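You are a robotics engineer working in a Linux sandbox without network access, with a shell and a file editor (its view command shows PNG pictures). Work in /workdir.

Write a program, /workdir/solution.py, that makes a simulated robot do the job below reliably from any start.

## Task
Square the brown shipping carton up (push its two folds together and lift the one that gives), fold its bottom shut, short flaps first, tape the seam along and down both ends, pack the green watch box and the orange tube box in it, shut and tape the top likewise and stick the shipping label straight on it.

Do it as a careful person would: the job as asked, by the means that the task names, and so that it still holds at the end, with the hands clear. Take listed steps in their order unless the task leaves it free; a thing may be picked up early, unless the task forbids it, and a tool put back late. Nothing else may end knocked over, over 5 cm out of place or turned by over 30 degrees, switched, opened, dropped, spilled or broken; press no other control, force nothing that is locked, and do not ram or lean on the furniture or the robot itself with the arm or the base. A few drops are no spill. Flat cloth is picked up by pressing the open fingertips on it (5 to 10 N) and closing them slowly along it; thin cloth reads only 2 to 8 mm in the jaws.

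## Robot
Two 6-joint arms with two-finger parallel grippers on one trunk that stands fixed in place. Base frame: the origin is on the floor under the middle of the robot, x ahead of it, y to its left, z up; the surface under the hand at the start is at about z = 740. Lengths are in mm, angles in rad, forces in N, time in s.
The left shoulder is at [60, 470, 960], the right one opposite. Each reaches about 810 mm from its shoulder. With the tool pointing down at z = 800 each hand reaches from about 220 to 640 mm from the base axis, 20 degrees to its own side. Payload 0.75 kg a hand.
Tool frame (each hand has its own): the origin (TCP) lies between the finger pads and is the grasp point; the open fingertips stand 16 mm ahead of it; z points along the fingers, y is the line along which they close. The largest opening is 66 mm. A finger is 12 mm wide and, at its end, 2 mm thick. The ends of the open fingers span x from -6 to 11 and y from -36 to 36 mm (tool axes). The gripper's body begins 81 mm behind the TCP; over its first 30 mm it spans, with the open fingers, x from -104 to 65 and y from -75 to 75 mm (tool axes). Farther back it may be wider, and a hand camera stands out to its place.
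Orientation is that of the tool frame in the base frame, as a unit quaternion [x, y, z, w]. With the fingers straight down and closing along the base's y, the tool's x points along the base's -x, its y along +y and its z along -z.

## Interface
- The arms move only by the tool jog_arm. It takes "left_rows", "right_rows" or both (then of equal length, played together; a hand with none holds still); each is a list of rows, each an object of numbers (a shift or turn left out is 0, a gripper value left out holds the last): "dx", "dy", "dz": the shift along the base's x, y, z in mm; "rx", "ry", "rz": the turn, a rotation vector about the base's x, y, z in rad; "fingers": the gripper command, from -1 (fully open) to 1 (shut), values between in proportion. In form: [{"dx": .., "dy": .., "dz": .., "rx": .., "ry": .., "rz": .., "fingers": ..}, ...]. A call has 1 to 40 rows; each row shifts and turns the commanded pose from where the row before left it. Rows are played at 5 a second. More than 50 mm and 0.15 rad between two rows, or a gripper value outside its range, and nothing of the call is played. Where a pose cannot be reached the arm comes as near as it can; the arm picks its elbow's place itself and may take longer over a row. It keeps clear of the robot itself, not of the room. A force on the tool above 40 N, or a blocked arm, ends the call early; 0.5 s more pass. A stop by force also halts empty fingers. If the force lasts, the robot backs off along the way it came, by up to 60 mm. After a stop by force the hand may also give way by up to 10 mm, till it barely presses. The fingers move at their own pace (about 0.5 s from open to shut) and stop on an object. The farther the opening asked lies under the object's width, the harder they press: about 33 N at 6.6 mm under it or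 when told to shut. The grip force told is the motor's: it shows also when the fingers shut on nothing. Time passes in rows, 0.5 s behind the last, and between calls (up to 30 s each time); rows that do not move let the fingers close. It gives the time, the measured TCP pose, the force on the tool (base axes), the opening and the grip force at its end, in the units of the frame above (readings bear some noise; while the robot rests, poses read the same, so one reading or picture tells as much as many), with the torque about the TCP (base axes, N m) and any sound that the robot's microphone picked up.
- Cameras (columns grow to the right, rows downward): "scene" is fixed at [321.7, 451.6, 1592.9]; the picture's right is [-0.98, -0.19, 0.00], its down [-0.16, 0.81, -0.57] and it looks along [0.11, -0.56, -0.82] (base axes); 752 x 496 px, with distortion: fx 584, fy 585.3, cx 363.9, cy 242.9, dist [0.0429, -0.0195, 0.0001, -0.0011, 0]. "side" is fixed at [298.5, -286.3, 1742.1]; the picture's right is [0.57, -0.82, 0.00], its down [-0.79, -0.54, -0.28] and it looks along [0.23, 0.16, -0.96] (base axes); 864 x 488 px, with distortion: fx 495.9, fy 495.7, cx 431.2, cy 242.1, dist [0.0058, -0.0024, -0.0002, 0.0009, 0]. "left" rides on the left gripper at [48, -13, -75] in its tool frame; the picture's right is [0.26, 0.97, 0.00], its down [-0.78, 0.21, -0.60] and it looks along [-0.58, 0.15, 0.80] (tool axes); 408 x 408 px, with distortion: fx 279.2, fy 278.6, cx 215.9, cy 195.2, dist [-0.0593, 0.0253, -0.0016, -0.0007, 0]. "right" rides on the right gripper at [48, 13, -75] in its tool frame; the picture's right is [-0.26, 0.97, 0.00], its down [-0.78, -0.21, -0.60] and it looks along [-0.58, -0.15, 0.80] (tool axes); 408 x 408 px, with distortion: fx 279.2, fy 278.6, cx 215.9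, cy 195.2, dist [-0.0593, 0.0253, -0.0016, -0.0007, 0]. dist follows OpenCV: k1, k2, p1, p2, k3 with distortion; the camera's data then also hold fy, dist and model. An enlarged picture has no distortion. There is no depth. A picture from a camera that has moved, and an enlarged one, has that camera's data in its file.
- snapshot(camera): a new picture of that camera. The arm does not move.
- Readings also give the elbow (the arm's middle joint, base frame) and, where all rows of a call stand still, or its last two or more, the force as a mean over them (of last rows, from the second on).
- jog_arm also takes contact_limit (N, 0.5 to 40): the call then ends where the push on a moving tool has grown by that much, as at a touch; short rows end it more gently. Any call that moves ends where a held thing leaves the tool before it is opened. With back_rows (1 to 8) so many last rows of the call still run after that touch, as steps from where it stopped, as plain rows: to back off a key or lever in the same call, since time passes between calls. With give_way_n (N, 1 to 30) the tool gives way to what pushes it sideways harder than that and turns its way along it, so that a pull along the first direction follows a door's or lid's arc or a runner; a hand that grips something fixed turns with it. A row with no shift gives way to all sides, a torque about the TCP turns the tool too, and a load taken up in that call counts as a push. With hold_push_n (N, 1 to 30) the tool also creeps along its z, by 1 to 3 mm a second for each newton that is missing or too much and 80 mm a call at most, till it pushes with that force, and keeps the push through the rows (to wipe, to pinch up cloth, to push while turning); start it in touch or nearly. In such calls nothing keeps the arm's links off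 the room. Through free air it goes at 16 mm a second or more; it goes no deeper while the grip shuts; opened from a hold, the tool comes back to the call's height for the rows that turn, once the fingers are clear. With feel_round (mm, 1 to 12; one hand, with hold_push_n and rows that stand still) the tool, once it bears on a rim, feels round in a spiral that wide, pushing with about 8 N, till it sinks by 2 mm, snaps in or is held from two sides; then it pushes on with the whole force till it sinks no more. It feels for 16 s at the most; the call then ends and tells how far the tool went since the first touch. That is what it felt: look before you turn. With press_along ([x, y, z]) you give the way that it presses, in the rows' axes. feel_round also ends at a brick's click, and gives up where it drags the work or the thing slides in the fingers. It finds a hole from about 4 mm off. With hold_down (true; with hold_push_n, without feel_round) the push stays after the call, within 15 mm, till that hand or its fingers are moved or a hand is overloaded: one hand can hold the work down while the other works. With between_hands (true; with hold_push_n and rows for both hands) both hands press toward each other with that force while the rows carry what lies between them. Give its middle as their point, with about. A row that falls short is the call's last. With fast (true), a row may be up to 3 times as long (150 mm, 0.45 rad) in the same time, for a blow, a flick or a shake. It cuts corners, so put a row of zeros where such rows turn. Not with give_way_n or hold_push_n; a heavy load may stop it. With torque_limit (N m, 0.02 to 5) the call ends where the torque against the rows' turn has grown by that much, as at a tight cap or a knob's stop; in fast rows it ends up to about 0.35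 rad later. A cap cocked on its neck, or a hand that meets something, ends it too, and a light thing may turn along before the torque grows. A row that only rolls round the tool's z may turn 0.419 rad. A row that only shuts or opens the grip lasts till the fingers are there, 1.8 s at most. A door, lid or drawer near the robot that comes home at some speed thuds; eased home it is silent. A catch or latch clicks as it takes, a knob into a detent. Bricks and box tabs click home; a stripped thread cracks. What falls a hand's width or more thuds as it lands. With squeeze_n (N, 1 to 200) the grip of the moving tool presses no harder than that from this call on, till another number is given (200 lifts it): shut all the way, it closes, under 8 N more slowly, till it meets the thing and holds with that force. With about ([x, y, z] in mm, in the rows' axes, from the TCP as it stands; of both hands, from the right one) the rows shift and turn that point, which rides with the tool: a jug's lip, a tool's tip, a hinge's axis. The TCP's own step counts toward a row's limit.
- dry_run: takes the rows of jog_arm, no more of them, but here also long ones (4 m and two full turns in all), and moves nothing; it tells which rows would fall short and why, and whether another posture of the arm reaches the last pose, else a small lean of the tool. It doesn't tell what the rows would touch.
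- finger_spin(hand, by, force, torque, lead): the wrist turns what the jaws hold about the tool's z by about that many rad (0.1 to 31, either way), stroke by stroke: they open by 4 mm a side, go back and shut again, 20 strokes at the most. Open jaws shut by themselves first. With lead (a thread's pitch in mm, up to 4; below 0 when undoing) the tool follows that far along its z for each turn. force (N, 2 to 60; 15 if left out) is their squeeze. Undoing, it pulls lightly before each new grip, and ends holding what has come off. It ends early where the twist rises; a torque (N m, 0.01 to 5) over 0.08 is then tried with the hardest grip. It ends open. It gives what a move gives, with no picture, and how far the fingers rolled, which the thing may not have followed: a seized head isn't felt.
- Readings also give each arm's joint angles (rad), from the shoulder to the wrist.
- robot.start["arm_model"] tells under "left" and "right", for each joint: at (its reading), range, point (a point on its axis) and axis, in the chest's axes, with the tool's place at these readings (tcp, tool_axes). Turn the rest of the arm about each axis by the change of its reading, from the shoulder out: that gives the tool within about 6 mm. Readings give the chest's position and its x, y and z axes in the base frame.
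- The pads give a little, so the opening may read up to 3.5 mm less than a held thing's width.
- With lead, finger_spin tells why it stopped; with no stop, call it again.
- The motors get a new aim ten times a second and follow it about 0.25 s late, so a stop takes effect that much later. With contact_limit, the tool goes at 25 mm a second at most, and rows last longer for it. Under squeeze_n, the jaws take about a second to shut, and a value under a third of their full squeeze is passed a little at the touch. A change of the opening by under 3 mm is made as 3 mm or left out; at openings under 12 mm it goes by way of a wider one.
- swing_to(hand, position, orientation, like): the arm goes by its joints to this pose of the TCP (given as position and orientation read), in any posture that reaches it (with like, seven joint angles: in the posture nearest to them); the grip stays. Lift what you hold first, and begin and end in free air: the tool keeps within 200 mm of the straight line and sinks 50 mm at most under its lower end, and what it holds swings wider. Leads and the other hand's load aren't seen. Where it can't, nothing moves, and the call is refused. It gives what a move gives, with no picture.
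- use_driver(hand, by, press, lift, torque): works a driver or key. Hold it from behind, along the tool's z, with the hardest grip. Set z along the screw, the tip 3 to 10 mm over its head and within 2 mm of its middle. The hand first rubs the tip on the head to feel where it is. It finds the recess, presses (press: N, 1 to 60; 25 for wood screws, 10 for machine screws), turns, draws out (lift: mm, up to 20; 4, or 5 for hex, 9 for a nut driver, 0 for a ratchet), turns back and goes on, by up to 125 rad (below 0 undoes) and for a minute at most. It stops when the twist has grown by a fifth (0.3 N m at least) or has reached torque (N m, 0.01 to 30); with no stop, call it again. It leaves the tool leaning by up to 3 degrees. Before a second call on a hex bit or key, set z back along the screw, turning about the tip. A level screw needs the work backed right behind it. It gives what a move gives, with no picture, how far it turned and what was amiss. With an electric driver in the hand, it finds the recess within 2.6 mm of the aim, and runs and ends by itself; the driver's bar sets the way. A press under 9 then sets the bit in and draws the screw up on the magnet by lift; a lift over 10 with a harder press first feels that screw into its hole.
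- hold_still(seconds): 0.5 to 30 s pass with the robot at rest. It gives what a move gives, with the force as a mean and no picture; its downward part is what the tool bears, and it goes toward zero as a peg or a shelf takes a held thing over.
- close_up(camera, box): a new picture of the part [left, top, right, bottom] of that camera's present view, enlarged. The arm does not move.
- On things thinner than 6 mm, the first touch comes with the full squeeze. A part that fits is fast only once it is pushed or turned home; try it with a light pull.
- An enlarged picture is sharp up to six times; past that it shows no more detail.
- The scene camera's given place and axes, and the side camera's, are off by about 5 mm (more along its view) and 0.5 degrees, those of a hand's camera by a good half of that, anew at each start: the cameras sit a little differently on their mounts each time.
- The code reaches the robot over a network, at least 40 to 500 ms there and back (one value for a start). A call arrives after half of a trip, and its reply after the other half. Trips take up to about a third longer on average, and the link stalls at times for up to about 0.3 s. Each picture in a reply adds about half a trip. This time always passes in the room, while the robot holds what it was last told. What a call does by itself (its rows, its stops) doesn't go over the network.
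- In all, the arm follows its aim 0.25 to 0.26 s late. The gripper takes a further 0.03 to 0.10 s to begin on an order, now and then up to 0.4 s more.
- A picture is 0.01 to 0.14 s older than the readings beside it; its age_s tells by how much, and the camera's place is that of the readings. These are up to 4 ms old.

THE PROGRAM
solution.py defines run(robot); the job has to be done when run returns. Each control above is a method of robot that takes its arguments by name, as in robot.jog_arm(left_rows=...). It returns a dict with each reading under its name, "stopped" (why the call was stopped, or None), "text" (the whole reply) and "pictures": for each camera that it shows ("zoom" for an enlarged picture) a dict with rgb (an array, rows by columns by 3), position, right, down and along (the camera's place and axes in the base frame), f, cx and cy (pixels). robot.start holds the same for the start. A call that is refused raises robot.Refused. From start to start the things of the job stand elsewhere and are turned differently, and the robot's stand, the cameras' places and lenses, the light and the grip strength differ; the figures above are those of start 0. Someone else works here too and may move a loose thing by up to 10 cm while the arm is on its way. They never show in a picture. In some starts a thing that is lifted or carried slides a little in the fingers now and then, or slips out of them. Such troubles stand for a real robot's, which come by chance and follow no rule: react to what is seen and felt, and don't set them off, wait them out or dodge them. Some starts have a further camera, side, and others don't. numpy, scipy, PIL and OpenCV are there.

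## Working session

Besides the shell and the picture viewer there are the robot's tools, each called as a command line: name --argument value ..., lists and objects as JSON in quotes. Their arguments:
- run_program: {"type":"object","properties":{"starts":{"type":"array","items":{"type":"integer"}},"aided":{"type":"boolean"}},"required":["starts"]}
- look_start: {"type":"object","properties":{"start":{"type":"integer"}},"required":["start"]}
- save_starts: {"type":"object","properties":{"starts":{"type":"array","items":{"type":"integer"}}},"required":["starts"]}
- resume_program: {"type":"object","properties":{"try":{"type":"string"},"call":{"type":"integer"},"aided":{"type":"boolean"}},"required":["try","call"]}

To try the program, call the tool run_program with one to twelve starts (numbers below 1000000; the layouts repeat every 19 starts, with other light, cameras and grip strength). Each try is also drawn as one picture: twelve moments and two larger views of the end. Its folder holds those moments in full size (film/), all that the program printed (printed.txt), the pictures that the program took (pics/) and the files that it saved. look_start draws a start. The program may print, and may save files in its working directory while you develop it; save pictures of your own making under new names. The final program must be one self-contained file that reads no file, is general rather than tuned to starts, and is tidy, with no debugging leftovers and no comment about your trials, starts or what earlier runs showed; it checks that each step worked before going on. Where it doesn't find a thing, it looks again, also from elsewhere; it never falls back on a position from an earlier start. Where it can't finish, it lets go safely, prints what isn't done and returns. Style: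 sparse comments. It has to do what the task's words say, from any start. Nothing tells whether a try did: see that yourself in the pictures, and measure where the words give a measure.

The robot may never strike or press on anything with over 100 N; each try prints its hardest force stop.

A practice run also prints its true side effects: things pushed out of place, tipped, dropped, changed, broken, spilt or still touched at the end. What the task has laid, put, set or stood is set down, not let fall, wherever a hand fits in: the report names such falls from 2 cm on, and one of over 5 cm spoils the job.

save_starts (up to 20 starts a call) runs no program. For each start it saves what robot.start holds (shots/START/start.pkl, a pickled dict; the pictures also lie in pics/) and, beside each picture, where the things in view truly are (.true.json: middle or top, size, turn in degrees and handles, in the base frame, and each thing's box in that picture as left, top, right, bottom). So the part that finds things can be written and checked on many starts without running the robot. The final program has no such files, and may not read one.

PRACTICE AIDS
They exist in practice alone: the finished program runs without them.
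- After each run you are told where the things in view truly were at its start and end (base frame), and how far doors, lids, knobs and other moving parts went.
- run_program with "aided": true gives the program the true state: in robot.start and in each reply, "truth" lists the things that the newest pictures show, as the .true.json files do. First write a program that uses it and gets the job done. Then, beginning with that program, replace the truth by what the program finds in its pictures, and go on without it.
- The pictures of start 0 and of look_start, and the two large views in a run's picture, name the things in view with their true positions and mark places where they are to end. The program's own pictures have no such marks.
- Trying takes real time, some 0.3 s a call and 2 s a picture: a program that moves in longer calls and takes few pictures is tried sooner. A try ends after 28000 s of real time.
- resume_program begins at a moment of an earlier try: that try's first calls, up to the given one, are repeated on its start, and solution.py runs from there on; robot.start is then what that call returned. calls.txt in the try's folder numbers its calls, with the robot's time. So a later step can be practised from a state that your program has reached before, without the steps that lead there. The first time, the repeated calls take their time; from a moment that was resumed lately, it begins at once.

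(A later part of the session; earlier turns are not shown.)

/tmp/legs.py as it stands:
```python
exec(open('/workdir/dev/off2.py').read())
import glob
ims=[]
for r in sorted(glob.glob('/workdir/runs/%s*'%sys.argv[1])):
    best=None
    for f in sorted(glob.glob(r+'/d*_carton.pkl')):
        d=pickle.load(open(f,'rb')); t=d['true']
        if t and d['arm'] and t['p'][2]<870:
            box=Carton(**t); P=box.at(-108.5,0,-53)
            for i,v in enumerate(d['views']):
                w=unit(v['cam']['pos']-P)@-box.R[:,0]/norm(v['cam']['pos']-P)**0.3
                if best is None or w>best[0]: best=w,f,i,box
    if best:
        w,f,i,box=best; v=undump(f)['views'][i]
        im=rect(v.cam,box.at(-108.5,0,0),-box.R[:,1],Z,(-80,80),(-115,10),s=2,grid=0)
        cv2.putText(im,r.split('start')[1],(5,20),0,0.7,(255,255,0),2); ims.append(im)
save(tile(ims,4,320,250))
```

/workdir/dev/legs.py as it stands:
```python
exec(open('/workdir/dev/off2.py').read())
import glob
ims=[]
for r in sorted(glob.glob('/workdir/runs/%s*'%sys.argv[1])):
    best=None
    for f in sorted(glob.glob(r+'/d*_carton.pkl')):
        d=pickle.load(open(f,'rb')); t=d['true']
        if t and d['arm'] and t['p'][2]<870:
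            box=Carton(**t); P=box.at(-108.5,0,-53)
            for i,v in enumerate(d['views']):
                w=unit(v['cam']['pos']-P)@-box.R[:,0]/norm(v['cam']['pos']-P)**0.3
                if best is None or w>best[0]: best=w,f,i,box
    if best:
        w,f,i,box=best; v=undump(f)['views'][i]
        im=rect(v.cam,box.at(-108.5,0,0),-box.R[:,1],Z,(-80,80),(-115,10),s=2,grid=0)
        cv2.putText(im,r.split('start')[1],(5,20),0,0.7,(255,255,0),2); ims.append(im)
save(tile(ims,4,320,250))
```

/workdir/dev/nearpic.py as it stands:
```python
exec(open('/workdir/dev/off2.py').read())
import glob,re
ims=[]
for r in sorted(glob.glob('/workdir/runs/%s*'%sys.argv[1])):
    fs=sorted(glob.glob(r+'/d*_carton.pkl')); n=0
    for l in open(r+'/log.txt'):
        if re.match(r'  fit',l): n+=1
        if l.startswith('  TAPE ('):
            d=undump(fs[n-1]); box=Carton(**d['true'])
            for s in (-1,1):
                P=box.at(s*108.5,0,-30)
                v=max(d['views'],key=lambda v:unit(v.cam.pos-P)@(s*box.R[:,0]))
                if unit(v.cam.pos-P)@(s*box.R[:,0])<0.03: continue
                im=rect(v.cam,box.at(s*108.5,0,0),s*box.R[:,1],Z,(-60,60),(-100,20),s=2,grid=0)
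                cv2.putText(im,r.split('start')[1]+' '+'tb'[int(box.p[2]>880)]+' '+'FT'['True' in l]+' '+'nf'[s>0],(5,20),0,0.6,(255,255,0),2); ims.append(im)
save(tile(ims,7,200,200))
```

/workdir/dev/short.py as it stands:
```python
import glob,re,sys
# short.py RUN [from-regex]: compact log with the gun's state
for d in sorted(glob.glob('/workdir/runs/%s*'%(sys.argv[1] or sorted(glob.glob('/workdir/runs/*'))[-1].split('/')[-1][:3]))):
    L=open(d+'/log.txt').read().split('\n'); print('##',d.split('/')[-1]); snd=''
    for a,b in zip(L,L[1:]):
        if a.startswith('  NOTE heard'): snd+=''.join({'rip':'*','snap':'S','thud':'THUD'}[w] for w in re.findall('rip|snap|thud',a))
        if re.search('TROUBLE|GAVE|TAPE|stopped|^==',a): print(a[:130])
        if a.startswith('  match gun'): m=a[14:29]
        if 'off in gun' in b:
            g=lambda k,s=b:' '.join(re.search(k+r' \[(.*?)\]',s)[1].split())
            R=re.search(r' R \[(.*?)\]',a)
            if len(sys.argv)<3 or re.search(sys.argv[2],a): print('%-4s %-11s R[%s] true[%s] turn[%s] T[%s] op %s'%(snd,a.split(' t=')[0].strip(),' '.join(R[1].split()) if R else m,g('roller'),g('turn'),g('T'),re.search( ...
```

```bash
cd /workdir && for d in runs/061_start* runs/074_start*; do echo -n "${d#runs/}: "; awk '/^== /{st=$2} /^70 11/{t=$3; match($0,/L \[[^]]*\]/); a=substr($0,RSTART+2,RLENGTH-2); getline; match($0,/roller \[[^]]*\]/); r=substr($0,RSTART+7,RLENGTH-7); printf "%s:t%s L%s r%s", st,t,a,r} /^aside/{getline; match($0,/roller \[[^]]*\]/); printf "->%s; ", substr($0,RSTART+7,RLENGTH-7)}' $d/log.txt | tr -s ' ' | cut -c1-200; echo; done | grep -v '^$'; cat src/20_body.py | head -70; grep -n "^GUN\|^ROLLER" -A4 src/25_things.py
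```

```text
061_start39: 4:t58 L[ -6 -14 2] r[74 -1 13]->[73 -1 13]; 11:t69 L[ -3 -18 2] r[79 0 14]->[78 0 14]; 
061_start40: 4:t64 L[ -4 -15 3] r[73 0 14]->[73 0 14]; 11:t69 L[ 0 -17 3] r[75 0 14]->[74 1 14]; 
061_start41: 4:t63 L[ -3 -13 1] r[67 -6 13]->[65 -4 13]; 11:t68 L[ 0 -19 1] r[66 -9 14]->[66 -9 14]; 
061_start43: 4:t63 L[ -5 -16 2] r[84 2 14]->[83 2 14]; 11:t69 L[ -1 -19 2] r[69 4 14]->[70 4 14]; 11:t69 L[ -8 -21 2] r[77 -4 13]->[75 -4 13]; 
061_start44: 
061_start46: 4:t60 L[ -4 -17 3] r[70 0 13]->[68 -2 13]; 11:t68 L[ 0 -16 3] r[72 -2 14]->[71 -2 14]; 
061_start48: 
061_start49: 4:t61 L[ -3 -10 2] r[89 -1 14]->[88 -1 14]; 11:t68 L[ 0 -20 3] r[75 -1 14]->[72 -1 14]; 11:t68 L[-4 -2 2] r[78 -3 14]->[76 -4 13]; 
061_start50: 4:t65 L[ -2 -12 3] r[73 -8 14]->[72 -8 14]; 11:t69 L[ 2 -16 3] r[65 -8 13]->[64 -8 13]; 11:t69 L[ -1 -24 3] r[72 -2 14]->[73 -2 14]; 11:t67 L[-2 1 3] r[82 2 14]->[81 3 14]; 11:t65 L[-2 0 2] r[83 0 14]
061_start52: 
061_start54: 4:t62 L[ -5 -11 3] r[73 2 14]->[72 1 14]; 11:t68 L[ -1 -19 3] r[78 2 14]->[77 2 14]; 
061_start55: 4:t63 L[ -4 -14 3] r[66 8 14]->[66 6 14]; 
074_start57: 4:t59 L[ -3 -12 3] r[60 -1 14]->[57 -6 13]; 11:t66 L[ 1 -19 3] r[60 0 14]->[59 -1 14]; 11:t66 L[ -3 -19 3] r[71 -4 14]->[70 -4 14]; 11:t67 L[-1 -1 2] r[67 -6 14]->[66 -6 14]; 
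074_start58: 4:t54 L[ -3 -16 2] r[69 -5 13]->[69 -5 13]; 11:t65 L[ 1 -20 3] r[67 -6 13]->[67 -6 13]; 11:t65 L[ -3 -21 2] r[72 -4 13]->[69 -4 13]; 11:t65 L[ -5 -21 2] r[70 -4 13]->[68 -4 13]; 11:t65 L[ -4 -23 2] r[
074_start59: 4:t48 L[ -5 -17 2] r[76 -4 14]
074_start60: 4:t60 L[ -2 -12 0] r[63 -8 14]->[ 60 -11 13]; 4:t61 L[-4 -3 -1] r[64 -6 13]->[ 62 -10 13]; 11:t66 L[ -2 -21 0] r[67 10 14]->[68 10 14]; 
074_start61: 4:t55 L[-3 -1 0] r[65 -3 13]->[ 61 -25 15]; 
074_start62: 4:t53 L[ -1 -14 2] r[ 72 -10 14]->[ 72 -53 14]; 4:t50 L[-5 -1 2] r[72 -8 14]->[ 72 -19 13]; 4:t51 L[-5 -1 2] r[72 -4 13]->[ 72 -23 14]; 4:t55 L[-4 0 2] r[70 -4 13]->[ 70 -16 15]; 4:t55 L[-5 0 2] r[71 
074_start63: 4:t55 L[-5 -6 1] r[76 7 13]->[73 -5 13]; 4:t58 L[-4 -1 1] r[65 -3 13]->[ 63 -22 14]; 4:t51 L[ 0 -18 2] r[72 -6 13]->[ 67 -55 13]; 4:t51 L[ 1 -16 2] r[74 -8 14]->[ 73 -52 13]; 4:t49 L[ 0 -17 2] r[76 -6
074_start64: 
074_start65: 4:t54 L[-3 0 3] r[66 -8 14]->[ 62 -27 14]; 4:t57 L[-3 0 3] r[70 0 13]->[70 -7 14]; 11:t65 L[-1 -1 3] r[68 -6 13]->[67 -6 13]; 
074_start66: 4:t55 L[ 0 -9 2] r[70 -6 14]->[ 69 -22 15]; 4:t58 L[-5 -3 2] r[68 -2 13]->[ 66 -20 14]; 4:t48 L[-5 -3 2] r[71 -6 14]->[ 69 -19 14]; 4:t54 L[-2 -3 2] r[64 -6 14]->[ 60 -24 14]; 4:t53 L[-3 -3 2] r[59 -1
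074_start67: 4:t52 L[ -7 -13 1] r[74 -4 13]->[ 66 -55 13]; 4:t45 L[-5 1 2] r[72 0 14]->[ 73 -31 15]; 4:t51 L[-4 1 1] r[71 1 13]->[ 69 -30 13]; 4:t52 L[-6 1 1] r[67 3 12]->[ 65 -34 15]; 4:t47 L[-4 1 1] r[69 2 14]->
074_start68: 4:t52 L[ -3 -20 1] r[ 80 -12 14]


def corners(x, y, z):
    return np.array([(a, b, c) for a in x for b in y for c in z], float)


def solids(*shapes):
    """Convex solids, each as its eight corners and its three axes."""
    return np.array([np.vstack([points, np.eye(3)]) for points in shapes]).reshape(-1, 11, 3)


def placed(parts, p, R):
    parts = parts @ R.T
    parts[:, :8] += p
    return parts


def block(centre, R, size):
    return placed(solids(corners(*np.outer(size, (-0.5, 0.5)))), centre, R)


def above(parts, z):
    parts = parts.copy()
    parts[:, :8, 2] = np.maximum(parts[:, :8, 2], z)
    return parts


def gaps(A, B, far=60.0):
    """The distance, or a little less, from each solid of A to the nearest of B; below 0 they overlap."""
    low_a, high_a, low_b, high_b = A[:, None, :8].min(2), A[:, None, :8].max(2), B[:, :8].min(1), B[:, :8].max(1)
    rough = np.minimum(far, np.linalg.norm(np.maximum(0, np.maximum(low_a - high_b, low_b - high_a)), axis=-1))
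    i, j = np.nonzero(rough < far)
    if len(i):
        a, b = A[i], B[j]
        across = np.cross(a[:, 8:, None], b[:, None, 8:]).reshape(-1, 9, 3) + 1e-7
        axes = np.concatenate([a[:, 8:], b[:, 8:], across / np.linalg.norm(across, axis=-1, keepdims=True)], 1)
        pa, pb = axes @ a[:, :8].transpose(0, 2, 1), axes @ b[:, :8].transpose(0, 2, 1)
        apart = np.maximum(pa.min(2) - pb.max(2), pb.min(2) - pa.max(2)).max(1)
        rough[i, j] = np.where(rough[i, j] > 0, np.maximum(apart, rough[i, j]), apart)
    return np.minimum(far, rough.min(1, initial=far))


FINGER_CUTS = [corners((-w, w), (0, t), (z,)) for z, w, t in ((16, 6, 2), (-8, 14, 17), (-32, 22, 32), (-81, 32, 38))]
FINGER = [np.vstack(pair) for pair in zip(FINGER_CUTS, FINGER_CUTS[1:])]
FINGERS = 2 * len(FINGER)


@functools.lru_cache(None)
def hand_solids(name, opening):
    """The fingers and the gripper's body in the tool frame."""
    side = 1 if name == 'left' else -1
    return solids(*[(piece + opening / 2 * Y) * (1, s, 1) for piece in FINGER for s in (1, -1)],
                  corners((-33, 33), (-75, 75), (-128, -81)), corners((33, 65), (-13 * side - 16, -13 * side + 16), (-111, -79)),
                  corners((-104, -33), (-30, 30), (-111, -85)), corners((-118, -33), (-30, 30), (-145, -111)),
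                  corners((-35, 35), (-40, 40), (-228, -128)))


def arm_solids(arm, q=None, opening=None):
    """The hand, what it holds, the forearm and the upper arm."""
    q = arm.q if q is None else q
    elbow, wrist = arm.chain(q + arm.err[:6])[2:]
    side = rot_z(q[0] * arm.sign[0])[:, 1]
    hand = np.concatenate([hand_solids(arm.name, round(arm.opening if opening is None else opening)), arm.held])
    links = [block((a + b) / 2, frame(b - a, side), (w, w, norm(b - a) + 50)) for a, b, w in ((elbow, wrist, 80), (arm.shoulder, elbow, 120))]
    return np.concatenate([placed(hand, *arm.place(q))] + links)


TRUNK = solids(corners((-300, 160), (-700, 700), (0, 845)),
               *[corners((-45, 165), (y - 105, y + 105), (0, 1000)) for y in (-470, 470)])

67:ROLLER, ROLLER_RADIUS = vec(141.5, -50.5, 0), 12.0
68:GUN = solids(corners((-153, -27), (-30, -6), (-18, 18)), corners((-20, 90), (-47, 63), (-29, 29)), corners((90, 153), (-62, -20), (-29, 27)))
69-
70-GOODS = {'green': vec(90, 55, 42), 'orange': vec(105, 38, 38)}
71-LABEL, FEEDER, BOARD = vec(114, 76), vec(118, 120, 75), vec(190, 160, 9)
72-
```

```bash
cd /workdir && python3 dev/short.py 074_start58 2>/dev/null | awk '/^== 11/{f=1} f' | cut -c1-130 | head -34; python3 dev/short.py 074_start57 2>/dev/null | awk '/^== 11/{f=1} f' | cut -c1-130 | head -34 | tail -24
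```

```text
== 11 fold the long flaps of the top and tape them t=889 calls 544 cpu 63
S    gun         R[  [ 381 -522]  ] true[133 -471 122] turn[0.1 -0.4 -0.7] T[-0.1 0.2 0.] op 22.0
     ready       R[143 -1 -67] true[140 -2 -72] turn[-0.1 0.5 -0.5] T[-0. 0.2 0.1] op 22.1
*    116 -52 80  R[119 -3 -57] true[121 -4 -62] turn[-0.1 0.7 0.9] T[0.1 -0.8 0.1] op 22.3
S*   116 -36 80  R[119 -2 -39] true[121 -5 -44] turn[-0. 0.2 1.] T[0.2 -0.8 -0.1] op 22.3
*    116 -20 80  R[119 0 -21] true[121 -3 -26] turn[-0. 0.1 1.] T[0.2 -0.9 -0.] op 22.3
*    116 -5 80   R[119 0 -5] true[121 -1 -10] turn[-0.1 0.7 1.1] T[0.2 -0.8 -0.1] op 22.3
     123 6 80    R[111 9 13] true[115 7 8] turn[-0.1 0.5 1.3] T[0.1 -0.5 -0.1] op 22.3
*    122 16 79   R[111 4 14] true[114 0 10] turn[-0. 0.1 1.4] T[0.1 -0.3 0.1] op 22.3
     113 16 77   R[110 -3 16] true[112 -7 12] turn[-0. 0. 0.9] T[0. -0.3 0.1] op 22.3
     113 20 77   R[110 -3 16] true[112 -7 12] turn[-0. 0. 0.9] T[0. -0.2 0.] op 22.3
     113 24 77   R[98 6 23] true[99 3 18] turn[-0.1 0.6 0.5] T[0.1 0. -0.1] op 22.1
     111 11 75   R[96 4 18] true[95 2 14] turn[-0.1 0.5 -0.1] T[-0. 0. 0.1] op 22.0
**   70 11 65    R[68 -3 18] true[67 -6 13] turn[-0.1 0.3 -0.] T[0.1 -0.4 0.1] op 22.0
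     aside       R[67 -3 17] true[67 -6 13] turn[-0.1 0.3 -0.] T[0. -0.4 0.1] op 22.0
*    43 11 62    R[42 -2 17] true[41 -7 13] turn[0. -0. -0.1] T[0.1 -0.3 0.1] op 22.0
*    16 11 58    R[13 0 17] true[12 -4 13] turn[-0. 0.2 -0.2] T[0.1 -0.4 0.1] op 22.0
*    -10 11 55   R[-12 -1 17] true[-11 -7 13] turn[0.1 -0.4 0.1] T[0.1 -0.5 0.1] op 22.0
     after       R[-17 6 15] true[-14 -7 14] turn[0.5 -2.7 0.9] T[0.1 -0.5 0.2] op 22.0
     -40 11 24   R[-43 -2 11] true[-40 -15 13] turn[0.5 -2.8 1.2] T[-0. -0.8 0.2] op 22.2
     -70 11 24   R[-72 0 9] true[-67 -19 16] turn[0.8 -4.6 2.5] T[-0. -0.9 0.2] op 22.3
     -100 11 24  R[-101 -3 8] true[-96 -21 14] turn[0.8 -4.3 2.3] T[-0.1 -0.9 0.2] op 22.3
S    -121 11 24  R[-128 -2 -2] true[-138 -27 -15] turn[1.2 -6.4 -4.3] T[-0. 0.3 0.1] op 21.4
     -121 -6 24  R[-125 5 -14] true[-134 -19 -25] turn[1.1 -6. -4.] T[-0. 0.4 0.] op 21.4
     -116 -12 24 R[-103 3 -12] true[-120 -22 -34] turn[1.2 -6.4 -8.] T[-0.1 0.6 -0.1] op 21.4
     -116 -12 24 R[-94 8 -16] true[-122 -27 -47] turn[1.8 -9.7 -11.5] T[0.2 0.7 -0.3] op 22.0
     -116 -12 24 R[-82 7 -16] true[-125 -59 -47] turn[3.6 -19.9 -12.1] T[0.1 0.6 -0.4] op 22.3
     -116 -24 24 R[-83 12 -27] true[-124 -55 -57] turn[3.6 -20. -11.9] T[-0.2 0.9 -0.3] op 22.2
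     -116 -36 24 R[-83 11 -38] true[-125 -56 -70] turn[3.7 -20.2 -12.4] T[-0.1 0.9 -0.4] op 22.3
     -116 -52 24 R[-81 15 -45] true[-124 -56 -77] turn[3.9 -21.4 -12.5] T[-0.4 0.9 -0.2] op 22.3
     near leg    R[-81 15 -45] true[-124 -56 -77] turn[3.9 -21.4 -12.5] T[-0.4 0.9 -0.2] op 22.3
     taped       R[-149 15 42] true[-156 -32 36] turn[2.2 -12.2 -1.4] T[0.1 0.3 0.1] op 20.4
  TAPE (False,)
     gun         R[  [ 382 -523]  ] true[133 -465 119] turn[-0.1 0.7 -0.4] T[-0.1 0.4 -0.] op 22.2
**   70 11 66    R[68 -4 13] true[60 0 14] turn[-0.1 0.8 -1.6] T[0.1 -0.2 0.] op 22.3
     aside       R[67 -4 13] true[59 -1 14] turn[-0.1 0.4 -1.6] T[-0. -0.2 0.] op 22.3
*    40 11 62    R[37 -3 14] true[29 0 13] turn[-0.1 0.3 -1.8] T[-0.1 -0.2 0.1] op 22.3
*    10 11 58    R[6 -1 14] true[-1 2 14] turn[-0.1 0.6 -1.8] T[0. -0.3 0.1] op 22.3
*    -20 11 55   R[-22 0 14] true[-29 2 14] turn[-0. 0.2 -1.4] T[0. -0.3 0.] op 22.3
     after       R[-24 6 16] true[-32 6 13] turn[0.1 -0.6 -1.4] T[0.1 -0.4 0.] op 22.3
*    -46 11 24   R[-50 -3 9] true[-50 1 14] turn[-0.2 1.2 2.1] T[-0. -0.7 0.1] op 23.2
     -46 11 24   R[-51 2 7] true[-50 4 15] turn[-0.1 0.4 3.] T[-0. -0.7 -0.1] op 23.6
*    -73 11 24   R[-74 -3 3] true[-70 -2 14] turn[-0. 0.1 4.2] T[0. -0.8 0.1] op 23.9
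*    -100 11 24  R[-102 -3 -2] true[-97 -7 14] turn[0.3 -1.5 5.1] T[-0. -0.8 0.2] op 24.3
     -100 11 24  R[-103 2 -4] true[-97 -4 15] turn[0.5 -2.6 6.3] T[-0.1 -0.7 0.1] op 24.5
     -121 11 24  R[-125 -3 -3] true[-149 -30 -24] turn[1.5 -8.2 -8.2] T[0. 0.3 0.1] op 22.1
     -121 -6 24  R[-123 4 -15] true[-148 -24 -38] turn[1.5 -8.4 -9.1] T[0. 0.4 0.] op 22.1
     -116 -12 24 R[-98 1 -14] true[-122 -25 -37] turn[1.4 -7.9 -9.] T[0.1 0.4 -0.1] op 22.1
     -116 -12 24 R[-87 9 -15] true[-124 -30 -47] turn[2.2 -12.3 -12.6] T[0.2 0.6 -0.2] op 23.0
     -116 -12 24 R[-82 11 -18] true[-124 -32 -53] turn[2.6 -14.2 -14.4] T[0.1 0.8 -0.3] op 23.4
     -116 -24 24 R[-80 12 -27] true[-125 -32 -62] turn[2.7 -14.8 -14.7] T[0. 1. -0.2] op 23.6
     -116 -36 24 R[-79 10 -38] true[-125 -36 -75] turn[2.7 -15.1 -15.2] T[0. 0.9 -0.2] op 23.6
S    -116 -52 24 R[-78 8 -55] true[-125 -37 -92] turn[2.7 -14.9 -15.3] T[-0. 1. -0.2] op 23.8
     near leg    R[-78 8 -55] true[-125 -37 -92] turn[2.7 -14.9 -15.3] T[-0. 1. -0.2] op 23.8
     taped       R[-147 14 44] true[-161 -10 28] turn[1.2 -6.5 -5.8] T[0.1 0.3 0.] op 21.8
  TAPE (False,)
     gun         R[  [ 506 -512]  ] true[240 -451 90] turn[-0.3 1.6 -0.2] T[-0.1 0.4 -0.] op 22.5
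     ready       R[147 1 -65] true[144 10 -68] turn[-0.5 2.5 -0.5] T[-0.1 0. -0.] op 22.3
```

```bash
cd /workdir && python3 dev/short.py 074_start65 2>/dev/null | awk '/^== 11/{f=1} f' | cut -c1-130 | head -32 | tail -22;  python3 dev/short.py 061_start39 2>/dev/null | awk '/^== 11/{f=1} f' | cut -c1-130 | head -32 | tail -22
```

```text
**   70 11 65    R[70 -7 15] true[68 -6 13] turn[-0.1 0.3 0.1] T[-0. -0.3 0.1] op 22.2
     aside       R[69 -6 15] true[67 -6 13] turn[-0.1 0.4 0.2] T[-0. -0.3 0.1] op 22.2
*    40 11 60    R[37 -1 15] true[36 0 14] turn[-0.1 0.5 0.3] T[0. -0.3 0.1] op 22.2
*    10 11 56    R[6 1 14] true[5 1 13] turn[-0. 0.3 0.2] T[0.1 -0.3 0.1] op 22.2
*    -20 11 52   R[-25 2 13] true[-26 6 13] turn[-0.2 1.1 0.] T[0. -0.3 0.1] op 22.2
     after       R[-28 5 4] true[-34 16 14] turn[-0.1 0.6 1.] T[0. -0.2 0.1] op 22.5
*    -46 11 24   R[-50 2 8] true[-43 7 14] turn[-0.5 2.6 2.9] T[0. -0.8 0.1] op 23.0
     -46 11 24   R[-49 4 5] true[-42 7 13] turn[-0.3 1.6 3.5] T[0.1 -0.8 0.] op 23.2
*    -73 11 24   R[-73 0 1] true[-63 5 15] turn[-0.4 2. 5.3] T[0.1 -1. 0.1] op 23.8
     -73 11 24   R[-75 6 -1] true[-64 7 14] turn[-0.2 0.9 5.4] T[0. -0.8 0.1] op 23.8
*    -100 11 24  R[-100 4 -4] true[-89 -1 13] turn[0.2 -1.2 5.8] T[-0. -1. 0.1] op 23.8
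     -121 11 24  R[-126 3 -1] true[-127 -9 -6] turn[0.5 -2.8 -1.2] T[0. 0.4 0.1] op 21.8
     -121 -6 24  R[-124 11 -14] true[-125 -3 -20] turn[0.6 -3.2 -1.2] T[-0. 0.4 0.] op 21.8
*    -116 -12 24 R[-115 16 -16] true[-123 -10 -28] turn[1.1 -6.3 -3.2] T[-0.1 1.1 -0.1] op 21.5
*    -116 -24 24 R[-114 17 -27] true[-122 -6 -40] turn[1.1 -5.8 -3.3] T[-0.1 1.3 -0.1] op 21.5
S*   -116 -36 24 R[-115 16 -40] true[-122 -7 -52] turn[1. -5.7 -3.4] T[-0. 1.3 -0.1] op 21.5
     -116 -52 24 R[-114 16 -49] true[-123 -11 -62] turn[1.3 -7.2 -3.7] T[-0.2 1. 0.] op 21.5
     near leg    R[-114 16 -49] true[-123 -11 -62] turn[1.3 -7.2 -3.7] T[-0.2 1. 0.] op 21.5
S    taped       R[-150 13 44] true[-155 -7 32] turn[0.8 -4.6 -3.1] T[0.1 0.3 0.] op 21.5
  TAPE (np.True_,)
== 12 stick the label on t=1584 calls 936 cpu 111
== 13 clear the hands t=1664 calls 991 cpu 113
     103 16 77   R[101 -2 17] true[111 5 13] turn[-0.4 2.1 3.2] T[-0. -0.2 0.1] op 21.7
     103 20 77   R[100 -4 18] true[109 5 14] turn[-0.5 2.5 2.8] T[0.1 -0.3 -0.1] op 21.7
     103 24 77   R[89 4 22] true[94 12 18] turn[-0.4 2.3 1.4] T[0.1 0.1 -0.1] op 21.7
     101 11 75   R[89 4 18] true[97 11 14] turn[-0.4 1.9 2.2] T[-0.1 0.1 0.1] op 21.7
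*    70 11 69    R[73 -6 17] true[79 0 14] turn[-0.3 1.5 1.7] T[-0.1 -0.4 0.1] op 21.7
     aside       R[73 -6 17] true[78 0 14] turn[-0.3 1.5 1.6] T[-0. -0.4 0.2] op 21.7
*    38 11 67    R[38 -3 16] true[46 1 13] turn[-0.2 1.1 2.1] T[-0.1 -0.2 0.1] op 21.7
*    7 11 65     R[6 -3 16] true[13 0 14] turn[-0.1 0.7 1.9] T[-0. -0.3 0.1] op 21.7
*    -23 11 63   R[-23 -2 16] true[-17 0 14] turn[-0.1 0.5 1.6] T[-0.1 -0.3 0.] op 21.7
*    -55 11 61   R[-57 -1 16] true[-52 0 13] turn[-0.1 0.3 1.4] T[-0.2 -0.3 -0.1] op 21.7
*    after       R[-61 4 14] true[-54 4 15] turn[0. -0.1 2.4] T[0. -0.4 0.1] op 21.7
*    -77 11 28   R[-80 -4 9] true[-71 -1 14] turn[-0.2 1.2 3.3] T[0. -0.6 0.1] op 22.0
     -77 11 28   R[-81 0 7] true[-70 1 15] turn[-0.1 0.4 4.2] T[-0.1 -0.8 -0.1] op 22.0
*    -100 11 28  R[-101 -3 3] true[-89 0 13] turn[-0.2 1. 5.] T[0. -0.8 0.1] op 22.3
*    -121 11 28  R[-126 -6 2] true[-120 -2 1] turn[-0.3 1.4 1.2] T[-0. 0.4 0.1] op 21.7
     -121 -6 28  R[-128 -1 -15] true[-120 4 -15] turn[-0.3 1.7 1.8] T[-0.1 0.6 -0.] op 21.7
*    -116 -12 28 R[-125 3 -18] true[-120 2 -21] turn[0. -0.1 0.7] T[-0.1 1.4 -0.] op 21.7
     -116 -24 28 R[-125 -3 -28] true[-121 -5 -31] turn[0.1 -0.3 0.6] T[-0.1 1.3 0.1] op 21.7
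*    -116 -36 28 R[-125 -4 -41] true[-122 -6 -45] turn[0. -0.1 0.] T[0.1 1.3 0.] op 21.7
S*   -116 -52 28 R[-125 -3 -57] true[-121 -5 -60] turn[0.1 -0.3 0.3] T[-0.2 1.3 -0.1] op 21.7
     near leg    R[-125 -3 -57] true[-121 -5 -60] turn[0.1 -0.3 0.3] T[-0.2 1.3 -0.1] op 21.7
S    taped       R[-152 -3 44] true[-148 -3 40] turn[-0.1 0.3 0.3] T[0. 0.3 0.] op 21.7
```

```bash
cd /workdir && grep -n "def " src/60_square.py && awk '/def clamp|def squeeze|def between/{f=1} f' src/60_square.py | head -5; sed -n '/def take_carton\|def grab\|def clasp/,$p' src/60_square.py | head -5
```

```text
6:def on_raised_flap(pose, x, r, angle):
11:    def flat_gap(self, poses):
16:    def drag(self, goal):
21:        def path(via, end, turn, ts):
33:        def rub(x, heading):
49:    def raising(self, pose, pick):
54:        def hold(x, pitch, turn):
57:        def lever(pitch):
63:    def bring_flat(self, plans, spare=0):
65:        def room(pose, need):
92:    def planned(self, what):
95:    def raise_flap(self):
101:        def W(*P):
124:    def see_raised_flap(self):
133:    def bending(self, pose, flip):
137:    def pinching(self, pose, pick):
140:        def carry(flip, steeper):
146:    def pinch_flap(self):
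163:    def standing(self):
167:    def righting(self, flip):
174:    def pinched(self, pose, angle, skew):
181:    def pinch_pose(self, carton, angle):
185:    def open_walls(self):
200:        def at(angle, off=0.0, turn=0.0, flip=1):
205:        def push(turn, flip):
218:    def stand_up(self):
234:    def shift_carton(self, place):
240:        def slide(x, flip):
241:            def pose(carton, r):
257:    def clasp(self, way_for, across):
269:        def part(i, j, squeeze, **options):
282:    def carry_carton(self, place):
285:        def carry(side):
293:    def bring_carton(self, place, within=8):
302:    def choose_place(self):
308:    def square(self):
    def clasp(self, way_for, across):
        """Both hands press their open fingertips on the long walls, lift the carton, carry it along their ways and set it down."""
        rig, left, right = self.rig, self.left, self.right
        ways = {}
        for arm in (left, right):
```

```bash
cd /workdir && cat src/85_job.py; sed -n 1,66p src/25_things.py
```

```text
class Job(Labelling):
    def steps(self):
        def shut(end):
            return [('fold the far short flap of the ' + end, lambda: self.fold_short_flap(FAR)),
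                    ('fold the near short flap of the ' + end, lambda: self.fold_short_flap(NEAR)),
                    ('fold the long flaps of the %s and tape them' % end, self.tape_shut)]

        return [('find the things', self.survey), ('square the carton', self.square), *shut('bottom'),
                ('turn the carton over', self.turn_over), ('open its top', self.splay),
                ('pack the green box', self.pack_green), ('pack the orange box', self.pack_orange), *shut('top'),
                ('stick the label on', self.label), ('clear the hands', lambda: self.park(self.right))]

    def free(self, arm):
        """Takes a hand off the work. It keeps a box that it carries, and puts the gun back."""
        if self.carried and self.carried[0] is arm:
            if self.holds(*self.carried[:2]):
                return self.leave(arm, max(0, TABLE + 230 - arm.point[2]) * Z)
            self.carried = None
        if arm.weight[0] and arm.opening > 15:
            self.leave(arm, 60 * Z)
            return self.put_gun_back()
        arm.let_go()
        if arm is self.left and self.on_seam:
            return self.release_seam()
        if arm.point[2] < TABLE + 280:
            grip = {arm: max(OPEN, 1 - (arm.opening + 20) / 33)} if arm.opening > 1 and arm.squeeze > 3 else None
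            self.rig.move({arm: [(None, None)]}, grip, {arm: 0 * Z}, rest=2, squeeze_n=200)
            self.leave(arm, 15 * Z - 30 * arm.goal[1][:, 2], 70 * Z - 60 * arm.goal[1][:, 2])

    def recover(self, why):
        for arm in (self.right, self.left):
            self.free(arm)
        empty = [arm for arm in (self.left, self.right) if not len(arm.held)]
        for arm in empty:
            self.park(arm)
        if self.carton:
            self.see_carton(empty[-1])

    def persist(self, step, tries=5):
        trouble = None
        for _ in range(tries):
            try:
                if trouble:
                    self.recover(trouble)
                return step()
            except (Trouble, self.rig.robot.Refused) as why:
                trouble = why
        raise trouble

    def give_up(self):
        """Sets a carried box back where it was taken, and clears the hands."""
        if self.carried:
                self.set_back()
        for act in (self.free, self.park):
            for arm in (self.right, self.left):
                    act(arm)


LONG, SHORT, HEIGHT, FLAP, CARD = 210.0, 150.0, 106.0, 76.0, 3.5
SPAN = LONG + SHORT
FAR, LEFT, NEAR, RIGHT = range(4)


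class Carton:
    """The opened carton. Its frame lies in the middle of the upper rim, x along the seam. Flap angles: 0 straight, 90 shut."""

    def __init__(self, p, R, skew=0.0, upper=(0, 0, 0, 0), lower=(0, 0, 0, 0)):
        self.p, self.R, self.skew = np.array(p, float), R, skew
        self.upper, self.lower = np.array(upper, float), np.array(lower, float)

    def but(self, **changes):
        return Carton(**{**self.__dict__, **changes})

    @property
    def yaw(self):
        return math.atan2(self.R[1, 0], self.R[0, 0])

    @property
    def pose(self):
        return vec(*self.p[:2], self.yaw)

    def moved(self, pose):
        return self.but(p=vec(*pose[:2], self.p[2]), R=rot_z(pose[2]))

    def solid(self):
        return block(self.at(0, 0, 2 - HEIGHT / 2), self.R, (LONG + 12, SHORT + 12, HEIGHT + 14))

    def at(self, *P):
        return self.p + self.R @ vec(*P)

    def heading(self, degrees):
        return self.R @ rot_z(rad(degrees))[:, 0]

    def hinge(self, side):
        """The middle of a wall's upper crease, its direction, the wall's outward normal and half its length."""
        across = self.heading(90 - self.skew)
        arms = [self.R[:, 0] * LONG / 2, across * SHORT / 2, -self.R[:, 0] * LONG / 2, -across * SHORT / 2]
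        along = unit(arms[(side + 1) % 4])
        return self.p + arms[side] - self.R[:, 2] * 4 * (side % 2 == 0), along, np.cross(along, self.R[:, 2]), norm(arms[(side + 1) % 4])

    def on_flap(self, side, angle, r, aside=0.0, off=CARD):
        """The point r from the crease and off from the inner face, and the flap's outward normal."""
        p, along, out, _ = self.hinge(side)
        c, s = math.cos(rad(angle)), math.sin(rad(angle))
        normal = c * out + s * self.R[:, 2]
        return p + r * (c * self.R[:, 2] - s * out) + aside * along + off * normal, normal

    def panels(self):
        """Solids for the four walls, the upper flaps and the lower flaps."""
        walls, flaps, up = [], [[], []], self.R[:, 2]
        for side in range(4):
            p, along, out, half = self.hinge(side)
            tall = HEIGHT - 8 * (side % 2 == 0)
            walls.append(block(p + (CARD * out - tall * up) / 2, frame(up, out), (2 * half, CARD, tall)))
            for end, angle, crease, way in ((0, self.upper[side], p, up), (1, self.lower[side], p - tall * up, -up)):
                c, s = math.cos(rad(angle)), math.sin(rad(angle))
                d, normal = c * way - s * out, c * out + s * way
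                flaps[end].append(block(crease + (FLAP * d + CARD * normal) / 2, frame(d, normal), (2 * half - 7, CARD, FLAP)))
        return np.concatenate(walls + flaps[0] + flaps[1])


# The tape gun in its own frame: lying on its side, x from the handle to the roller, z up.
```

```bash
cd /workdir && sed -n '160,330p' src/60_square.py
```

```text
            rig.move({right: self.bending(pose, self.flip)}, loads={right: [-6 * Z] * 4 + [0 * Z] * 2}, turn=0.07)
            self.note('pinched')

    def standing(self):
        x, y, yaw = self.place
        return Carton(vec(x, y, TABLE + FLAP + HEIGHT), rot_z(yaw), 0, (0, 0, 0, -self.spring))

    def righting(self, flip):
        """The hand's poses from holding the carton aloft, its walls hanging, to holding it upright over its place."""
        self.flip = flip
        p0, p1 = vec(370, -110, 1050), self.pinch_pose(self.standing(), self.spring)[0] * (1, 1, 0) + 1050 * Z
        return [(p0 + t * (p1 - p0) + math.sin(math.pi * t) * vec(-35, -35, 35), rot_z(t * (self.place[2] - math.pi / 2)) @ rot_y(t * rad(168 - 2 * self.spring)) @ chisel(X, self.spring, flip))
                for t in np.linspace(0, 1, 6)]

    def pinched(self, pose, angle, skew):
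        """The carton as it hangs from its right long flap, bent outward by angle."""
        model = Carton(np.zeros(3), np.eye(3), skew, (0, 0, 0, -angle))
        p, R = self.pinch_pose(model, angle)
        turn = pose[1] @ R.T
        return model.but(p=pose[0] - turn @ p, R=turn)

    def pinch_pose(self, carton, angle):
        P, normal = carton.on_flap(RIGHT, -angle, PINCH_DEPTH, SHORT / 2 - PINCH_AT, CARD / 2)
        return P, frame(carton.on_flap(RIGHT, -angle, 0, 0, 0)[0] - carton.on_flap(RIGHT, -angle, 1, 0, 0)[0], self.flip * normal)

    def open_walls(self):
        """The carton hangs from its flap; the left hand pushes the short wall round and past square."""
        rig, left, right = self.rig, self.left, self.right
        self.things.pop('flat', None)
        self.poses.pop('flat', None)
        aloft = self.righting(self.flip)[0]
        rig.move({right: [(right.goal[0] + 130 * Z, None), aloft]}, step=20)
        rig.settle(right)
        hanging = self.pinched(right.pose, self.spring - 14, 0)
        ex, ey, ez = hanging.R.T
        fold = hanging.at(LONG / 2, -SHORT / 2, -14)
        self.carton = self.pinched(right.pose, self.spring - 14, 60)
        left.tip = TIP
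        bend = 152

        def at(angle, off=0.0, turn=0.0, flip=1):
            c, s = math.cos(rad(angle)), math.sin(rad(angle))
            normal = s * ex - c * ey
            return with_point(TIP, fold + 105 * (c * ex + s * ey) + (7 + off) * normal, fork(rot_z(turn) @ -Y, 58 - 0.44 * angle, flip)), normal

        def push(turn, flip):
            return [at(20, 50, turn, flip)[0]] + [at(a, 0, turn, flip)[0] for a in (20, 55, 90, bend)]

        option, _, q = self.choose(left, push, [(t, f) for f in (1, -1) for t in (0, 0.25, -0.2)], self.around(left, ('carton',)), opening=0)
        self.travel(left, q, SHUT)
        angles = np.linspace(20, bend, 10)
        rig.move({left: [at(a, 0, *option)[0] for a in angles]}, loads={left: [-at(a)[1] * (0.5 + a / 55) for a in angles]}, step=12, rest=2)
        self.note('bent')
        rig.move({left: [at(a, 0, *option)[0] for a in (130, 110, 90)] + [at(85, 50, *option)[0]]}, loads={left: 0 * Z}, step=15)
        self.note('released')
        self.carton = self.pinched(right.pose, self.spring - 14, 0)
        self.park(left)

    def stand_up(self):
        rig, right = self.rig, self.right
        self.carton, standing = None, self.standing()
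        p, R = self.pinch_pose(standing, self.spring + 12)
        rig.move({right: self.righting(self.flip)[1:]}, turn=0.12)
        rig.settle(right)
        self.note('upright')
        rig.move({right: [(p + 45 * Z, R)]})
        rig.move({right: [(p + 15 * Z, R), self.pinch_pose(standing, self.spring)]}, loads={right: [0 * Z, -5 * Z]}, step=8, turn=0.05, rest=2)
        self.note('down')
        right.let_go()
        rig.move({right: [(right.pose[0], None)]}, loads={right: 0 * Z}, rest=1)
        rig.go(right, grip=-0.2, rest=3)
        rig.shift(right, -75 * right.goal[1][:, 2], step=20)
        self.carton = standing.but(R=rot_z(standing.yaw + 0.08), skew=8)

    def shift_carton(self, place):
        """Takes the standing carton by its right long flap and slides it to place."""
        rig, right, box = self.rig, self.right, self.carton
        right.tip = np.zeros(3)
        goal = box.moved(place)

        def slide(x, flip):
            def pose(carton, r):
                P, normal = carton.on_flap(RIGHT, box.upper[RIGHT], r, x, CARD / 2)
                return P, frame(carton.on_flap(RIGHT, box.upper[RIGHT], r - 1, x, CARD / 2)[0] - P, flip * normal)
            return [pose(box, 108), pose(box, 48), pose(goal, 48), pose(goal, 108)]

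        _, way, q = self.choose(right, slide, [(x, f) for x in (0, -30, 30) for f in (1, -1)], self.around(right, ('carton',)), opening=40)
        self.travel(right, q, -0.2)
        self.carton_still_there()
        rig.move({right: way[1:2]}, step=15)
        rig.go(right, grip=SHUT, rest=4)
        rig.move({right: [(way[2][0] + 2 * Z, way[2][1])]}, step=10, turn=0.07)
        rig.settle(right, within=2)
        rig.go(right, grip=-0.2, rest=3)
        rig.move({right: way[3:]}, step=20)
        self.carton = goal

    def clasp(self, way_for, across):
        """Both hands press their open fingertips on the long walls, lift the carton, carry it along their ways and set it down."""
        rig, left, right = self.rig, self.left, self.right
        ways = {}
        for arm in (left, right):
            arm.tip = TIP
            _, ways[arm], q = self.choose(arm, way_for, [(arm.side,)], self.around(arm, ('carton', 'bulk', 'arm')), opening=66)
            self.travel(arm, q, OPEN)
        if self.carton:
            self.carton_still_there()
        rig.settle(left, right)

        def part(i, j, squeeze, **options):
            rig.move({arm: way[i:j] for arm, way in ways.items()}, loads={left: -squeeze * across, right: squeeze * across}, **options)

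        part(1, 2, 0, step=8)
        part(1, 2, 10, rest=3)
        self.note('squeezed')
        part(2, -2, 10, step=12)
        self.note('over')
        part(-2, -1, 10, step=5, rest=2)
        self.note('down')
        part(-2, -1, 0, rest=3)
        part(-1, None, 0, step=10)

    def carry_carton(self, place):
        box, goal = self.carton, self.carton.moved(place)

        def carry(side):
            return [with_point(TIP, at.at(0, side * (SHORT / 2 + CARD + off), up - 22), fork(-side * at.R[:, 1], 12))
                    for at, up, off in ((box, 0, 32), (box, 0, 1), (box, 8, 1), (goal, 8, 1), (goal, 0, 1), (goal, 0, 32))]

        self.clasp(carry, box.R[:, 1])
        self.carton = goal
        self.park(self.left)

    def bring_carton(self, place, within=8):
        for _ in range(2):
            shut, off = self.carton.upper[RIGHT] > 30, self.carton.pose - place
            if norm(off * (1, 1, 70)) < within + 15 * shut and abs(off[2]) < max(0.13, within / 190):
                break
            (self.carry_carton if shut else self.shift_carton)(place)
            self.see_carton(self.right)
            within *= 2

    def choose_place(self):
        """Where the carton is to stand: in reach of both hands and clear of the other things."""
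        things, x = np.concatenate([s for name, s in self.things.items() if name not in ('table', 'flat')]), max(self.edge + 114, 370)
        y = max(range(-95, -186, -5), key=lambda y: min(35, gaps(block(vec(x, y, TABLE + 50), np.eye(3), (217, 157, 90)), things)[0]))
        self.place = vec(x, y, 0)

    def square(self):
        if self.carton is None:
            self.choose_place()
            self.raised = self.see_raised_flap()
            for _ in range(2):
                if self.raised < 24:
                    self.bring_flat(self.raising)
                    self.raise_flap()
                    self.raised = self.see_raised_flap()
            if self.raised < 24:
                raise Trouble('the flap did not come up')
            self.spring = 44 if self.raised < 38 else self.raised
            self.bring_flat(self.pinching, 11)
            self.pinch_flap()
            self.open_walls()
            self.stand_up()
        self.see_carton(self.right)
```

```bash
cd /workdir && cat src/55_survey.py
```

```text
# How each thing looks, the region in which it is sought, the step of the search and the yaws.
SOUGHT = {'flat': (flat_model(), (280, -520), (640, 120), 20, np.arange(0, 180, 8)),
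          'leaflet': (leaflet_model(), (650, -520), (960, 120), 20, np.arange(-30, 31, 6)),
          'gun': (gun_model(), (280, -780), (660, -230), 12, np.arange(-64, 65, 8)),
          'label': (label_model(), (440, -160), (720, 360), 10, np.arange(-48, 49, 8)),
          'green': (box_model('green'), (210, -130), (600, 420), 9, np.arange(0, 360, 15)),
          'orange': (box_model('orange'), (210, -130), (600, 420), 8, np.arange(0, 360, 15)),
          'board': (board_model(), (270, -60), (540, 360), 15, np.arange(-40, 41, 8))}
SHAPES = {'flat': block(6 * Z, np.eye(3), (SPAN, 258, 12)), 'leaflet': leaflet_solids(), 'gun': placed(GUN, 29 * Z, np.eye(3)),
          'label': np.concatenate([block(vec(26, 0, FEEDER[2] / 2), np.eye(3), FEEDER), block(FEEDER[2] * Z, np.eye(3), (*LABEL, 2))]),
          'board': block(BOARD[2] / 2 * Z, np.eye(3), BOARD),
          **{name: block((BOARD[2] + size[2] / 2) * Z, np.eye(3), size) for name, size in GOODS.items()}}


class Surveying(Hands):
    def view(self, name, P=None, half=0):
        cam = self.rig.zoom(name, P, half) if half and name not in HANDS else self.rig.look(name)
        free = free_view(self.rig, cam)
        if name not in self.grey:
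            self.grey[name] = table_tone(cam, free)
        return View(cam, free, self.grey[name])

    def views(self, points, least=0.25):
        """Pictures from all cameras that see enough of these points."""
        middle = points.mean(0)
        half = np.linalg.norm(points - middle, axis=1).max() + 70
        near = [h for h in HANDS if norm(self.rig.arms[h].point - middle) < 520]
        return [self.view(name, middle, half) for name in [*self.rig.fixed, *near] if self.share(name, points) >= least]

    def watch(self, arm, points, distance, anew=False, steep=False):
        """Takes the hand to where its camera sees the points and the arm hides few of them from the fixed cameras."""
        postures = view_postures(arm, points.mean(0), distance, self.rng, 0.4 if steep else 0.85) + [arm.goal_q] * (not anew and not steep)
        ways = np.array([norm((q - arm.goal_q) * (3, 3, 2, 1, 1.5, 0.7)) for q in postures])
        picks = np.argsort(abs(ways - 2.5 * anew))[:50]
        gap = clearance(arm, [postures[i] for i in picks], self.around(arm), 66)
        worth = {i: sum((1.5 if name == arm.name else 1) * self.share(name, points, {arm: postures[i]}) for name in (arm.name, *self.rig.fixed))
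                 - 0.12 * abs(ways[i] - 2.5 * anew) for i in picks[gap > 35]}
        if worth and ways[max(worth, key=worth.get)]:
            self.travel(arm, postures[max(worth, key=worth.get)], None if len(arm.held) else OPEN)

    def lay(self, name, pose):
        self.poses[name] = pose
        self.things[name] = placed(SHAPES[name], on_table(pose, 0 * Z), rot_z(pose[2]))

    def match(self, name, views, near=None):
        """The thing's pose in these pictures, first sought near its last place, or None."""
        model, low, high, step, yaws = SOUGHT[name]
        others = [self.things[n] for n in self.poses if n in self.things and n not in (name, 'board') and not {n, name} <= set(GOODS)]
        others.append(above(self.carton.panels(), TABLE + 45) if self.carton else solids())
        views = [view.without(np.concatenate(others)) for view in views]
        for wide in [False] * (near is not None) + [True]:
            guesses = model.search(views, low, high, step, np.radians(yaws)) if wide else [near]
            if name == 'flat' and wide:
                guesses = [guesses[0], guesses[0] + (0, 0, math.pi)]
            pose, clear, shown = model.fit(views, guesses, 1.5 * step)
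            if name in GOODS:  # it may rest on the board, on the table or on both
                fits = {floor: box_model(name, floor).fit(views, [pose], 8) for floor in (9, 4, 0)}
                self.floors[name] = max(fits, key=lambda floor: fits[floor][1] + 0.003 * floor)
                pose, clear, shown = fits[self.floors[name]]
            like = model.resemblance(views, pose)
            self.matched(name, views, pose, clear, shown, like)
            if shown > 0.4 and clear > (0.3 if name == 'leaflet' else 0.38) and like > (0.06 if name in ('leaflet', 'orange') else 0.15):
                return vec(*pose[:2], wrap(pose[2]))
        return None

    def matched(self, *found):
        pass

    def find(self, name, arm, first=0, distance=340):
        """Looks for a thing from where the hands are, and then from elsewhere."""
        _, low, high, _, _ = SOUGHT[name]
        for attempt in range(first, 5):
            if name in self.things and attempt < 2:
                points = self.things[name][:, :8].reshape(-1, 3)
                points = np.vstack([points, (points + points.mean(0)) / 2])
            else:
                points, distance = grid(*(np.array([low, high]).T * 0.8 + np.add(low, high)[:, None] * 0.1), TABLE + 30, 70), 430
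            if attempt:
                self.watch(arm, points, distance, attempt > 1)
            self.seen = self.views(points)
            pose = self.match(name, self.seen, self.poses.get(name))
            if pose is not None:
                self.lay(name, pose)
                return pose
        raise Trouble('the %s is not to be seen' % name)

    def still_there(self, name, within=9):
        """A last look from close by, before the hand closes in."""
        before = self.poses[name]
        pose = self.match(name, self.views(block_edges(self.things[name], 40)[:, :3]), before)
        if pose is not None and (norm((pose - before)[:2]) > within or abs(math.sin(pose[2] - before[2])) > within / 75):
            self.lay(name, pose)
            raise Trouble('the %s has been moved' % name)

    def carton_points(self):
        return inner_points(self.carton.panels()[:8], 90)

    def see_carton(self, arm, bends=True):
        """Measures the opened carton; the hand goes to look, and looks again from elsewhere if need be."""
        for attempt in range(5):
            points = self.carton_points()
            self.watch(arm, np.vstack([points, WORK[::3]]) if attempt > 1 else points, 400 + 20 * attempt, attempt > 0)
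            self.seen = self.views(points)
            for wide in (False, True):
                box, clear, shown = fit_carton(self.seen, self.carton, wide, bends)
                self.fitted(box, clear, shown, arm)
                if clear > 0.31 - 0.02 * attempt and shown > 0.6:
                    self.carton = box
                    return
        raise Trouble('the carton is not to be seen standing')

    def fitted(self, *found):
        pass

    def carton_still_there(self):
        self.seen = self.views(self.carton_points())
        pose, clear, shown = carton_model(self.carton).fit(self.seen, [self.carton.pose], 5)
        self.fitted(self.carton.moved(pose), clear, shown, None)
        if shown > 0.4 and clear < 0.21:
            raise Trouble('the carton has been moved')

    def calibrate(self):
        """Finds the arms' and cameras' errors from pictures of the flat carton."""
        rig = self.rig

        def sight(name, pose, wide):
            cam = self.view(name, on_table(pose, 0 * Z), 270).cam
            found = match_flat(cam, free_view(rig, cam), pose, wide)
            return [(name, cam, found)] if found else []

        pose = self.poses['flat']
        for _ in range(3):
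            sights = [s for name in rig.fixed for s in sight(name, pose, 18)]
            for arm, side in ((self.left, 1), (self.right, -1)):
                target = on_table(pose, side * np.clip(-200 - side * pose[1], 0, 100) * np.sign(math.sin(pose[2])) * X)
                postures = view_postures(arm, target, 335, self.rng)
                self.park(self.other(arm))
                postures = telling_views(arm, [q for q, gap in zip(postures, clearance(arm, postures, self.around(arm), 66)) if gap > 40], 6)
                while postures:
                    self.travel(arm, postures.pop(int(np.argmin([abs(q - arm.goal_q).sum() for q in postures]))), OPEN)
                    sights += sight(arm.name, pose, 48)
            self.watch(self.right, on_table(pose, grid((-170, 170), (-120, 120), 5, 60)), 430)
            now = self.match('flat', [self.view(name) for name in rig.fixed], pose)
            if now is not None and norm((now - pose) * (1, 1, 200)) > 12:
                pose = now
            elif min(sum(name == hand for name, _, _ in sights) for hand in HANDS) >= 4:
                pose, misfit = self.adjust(pose, sights)
                if max(misfit) < 1.5:
                    return self.lay('flat', pose)
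        raise Trouble('the arms could not be measured against the cameras')

    def adjust(self, pose, sights):
        return adjust(self.rig, pose, sights)

    def survey(self):
        rig, left, right = self.rig, self.left, self.right
        self.things = {'table': solids(corners((180, 1100), (-900, 900), (300, TABLE))), 'unseen': solids(corners((180, 1100), (-900, 900), (TABLE, TABLE + 90))),
                       'leaflet': placed(leaflet_solids(500), vec(725, -200, TABLE), np.eye(3))}
        self.park(left)
        for attempt in range(3):
            self.watch(right, WORK, 430, attempt > 0)
            views = [self.view(name) for name in rig.fixed]
            for name in ('flat', 'leaflet'):
                pose = self.match(name, views)
                if pose is not None:
                    self.lay(name, pose)
            if 'flat' in self.poses:
                break
        else:
            raise Trouble('the flat carton is not to be seen')
        self.calibrate()
        seen = []
        for arm, names, region in ((right, ['gun'], grid((320, 600), (-680, -400), TABLE + 30, 70)),
                                   (left, ['label', 'green', 'orange', 'board'], grid((280, 640), (-20, 300), TABLE + 30, 70))):
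            self.watch(arm, region, 420)
            views = self.views(region)
            seen += views
            for name in names:
                pose = self.match(name, views)
                self.lay(name, self.find(name, arm, 1) if pose is None else pose)
        seen += [self.view(name) for name in rig.fixed]
        pose = self.match('leaflet', seen, self.poses.get('leaflet'))
        if pose is not None:
            self.lay('leaflet', pose)
        self.edge = table_edge([view.without(np.concatenate([self.things[name] for name in self.poses])) for view in seen])
        del self.things['unseen']
        self.park(left)
```

```bash
cd /workdir && python3 dev/nearpic.py '074_start5[78]' && cp v/a.png v/b.png && python3 dev/legs.py 074
```

```text
(no output)
```

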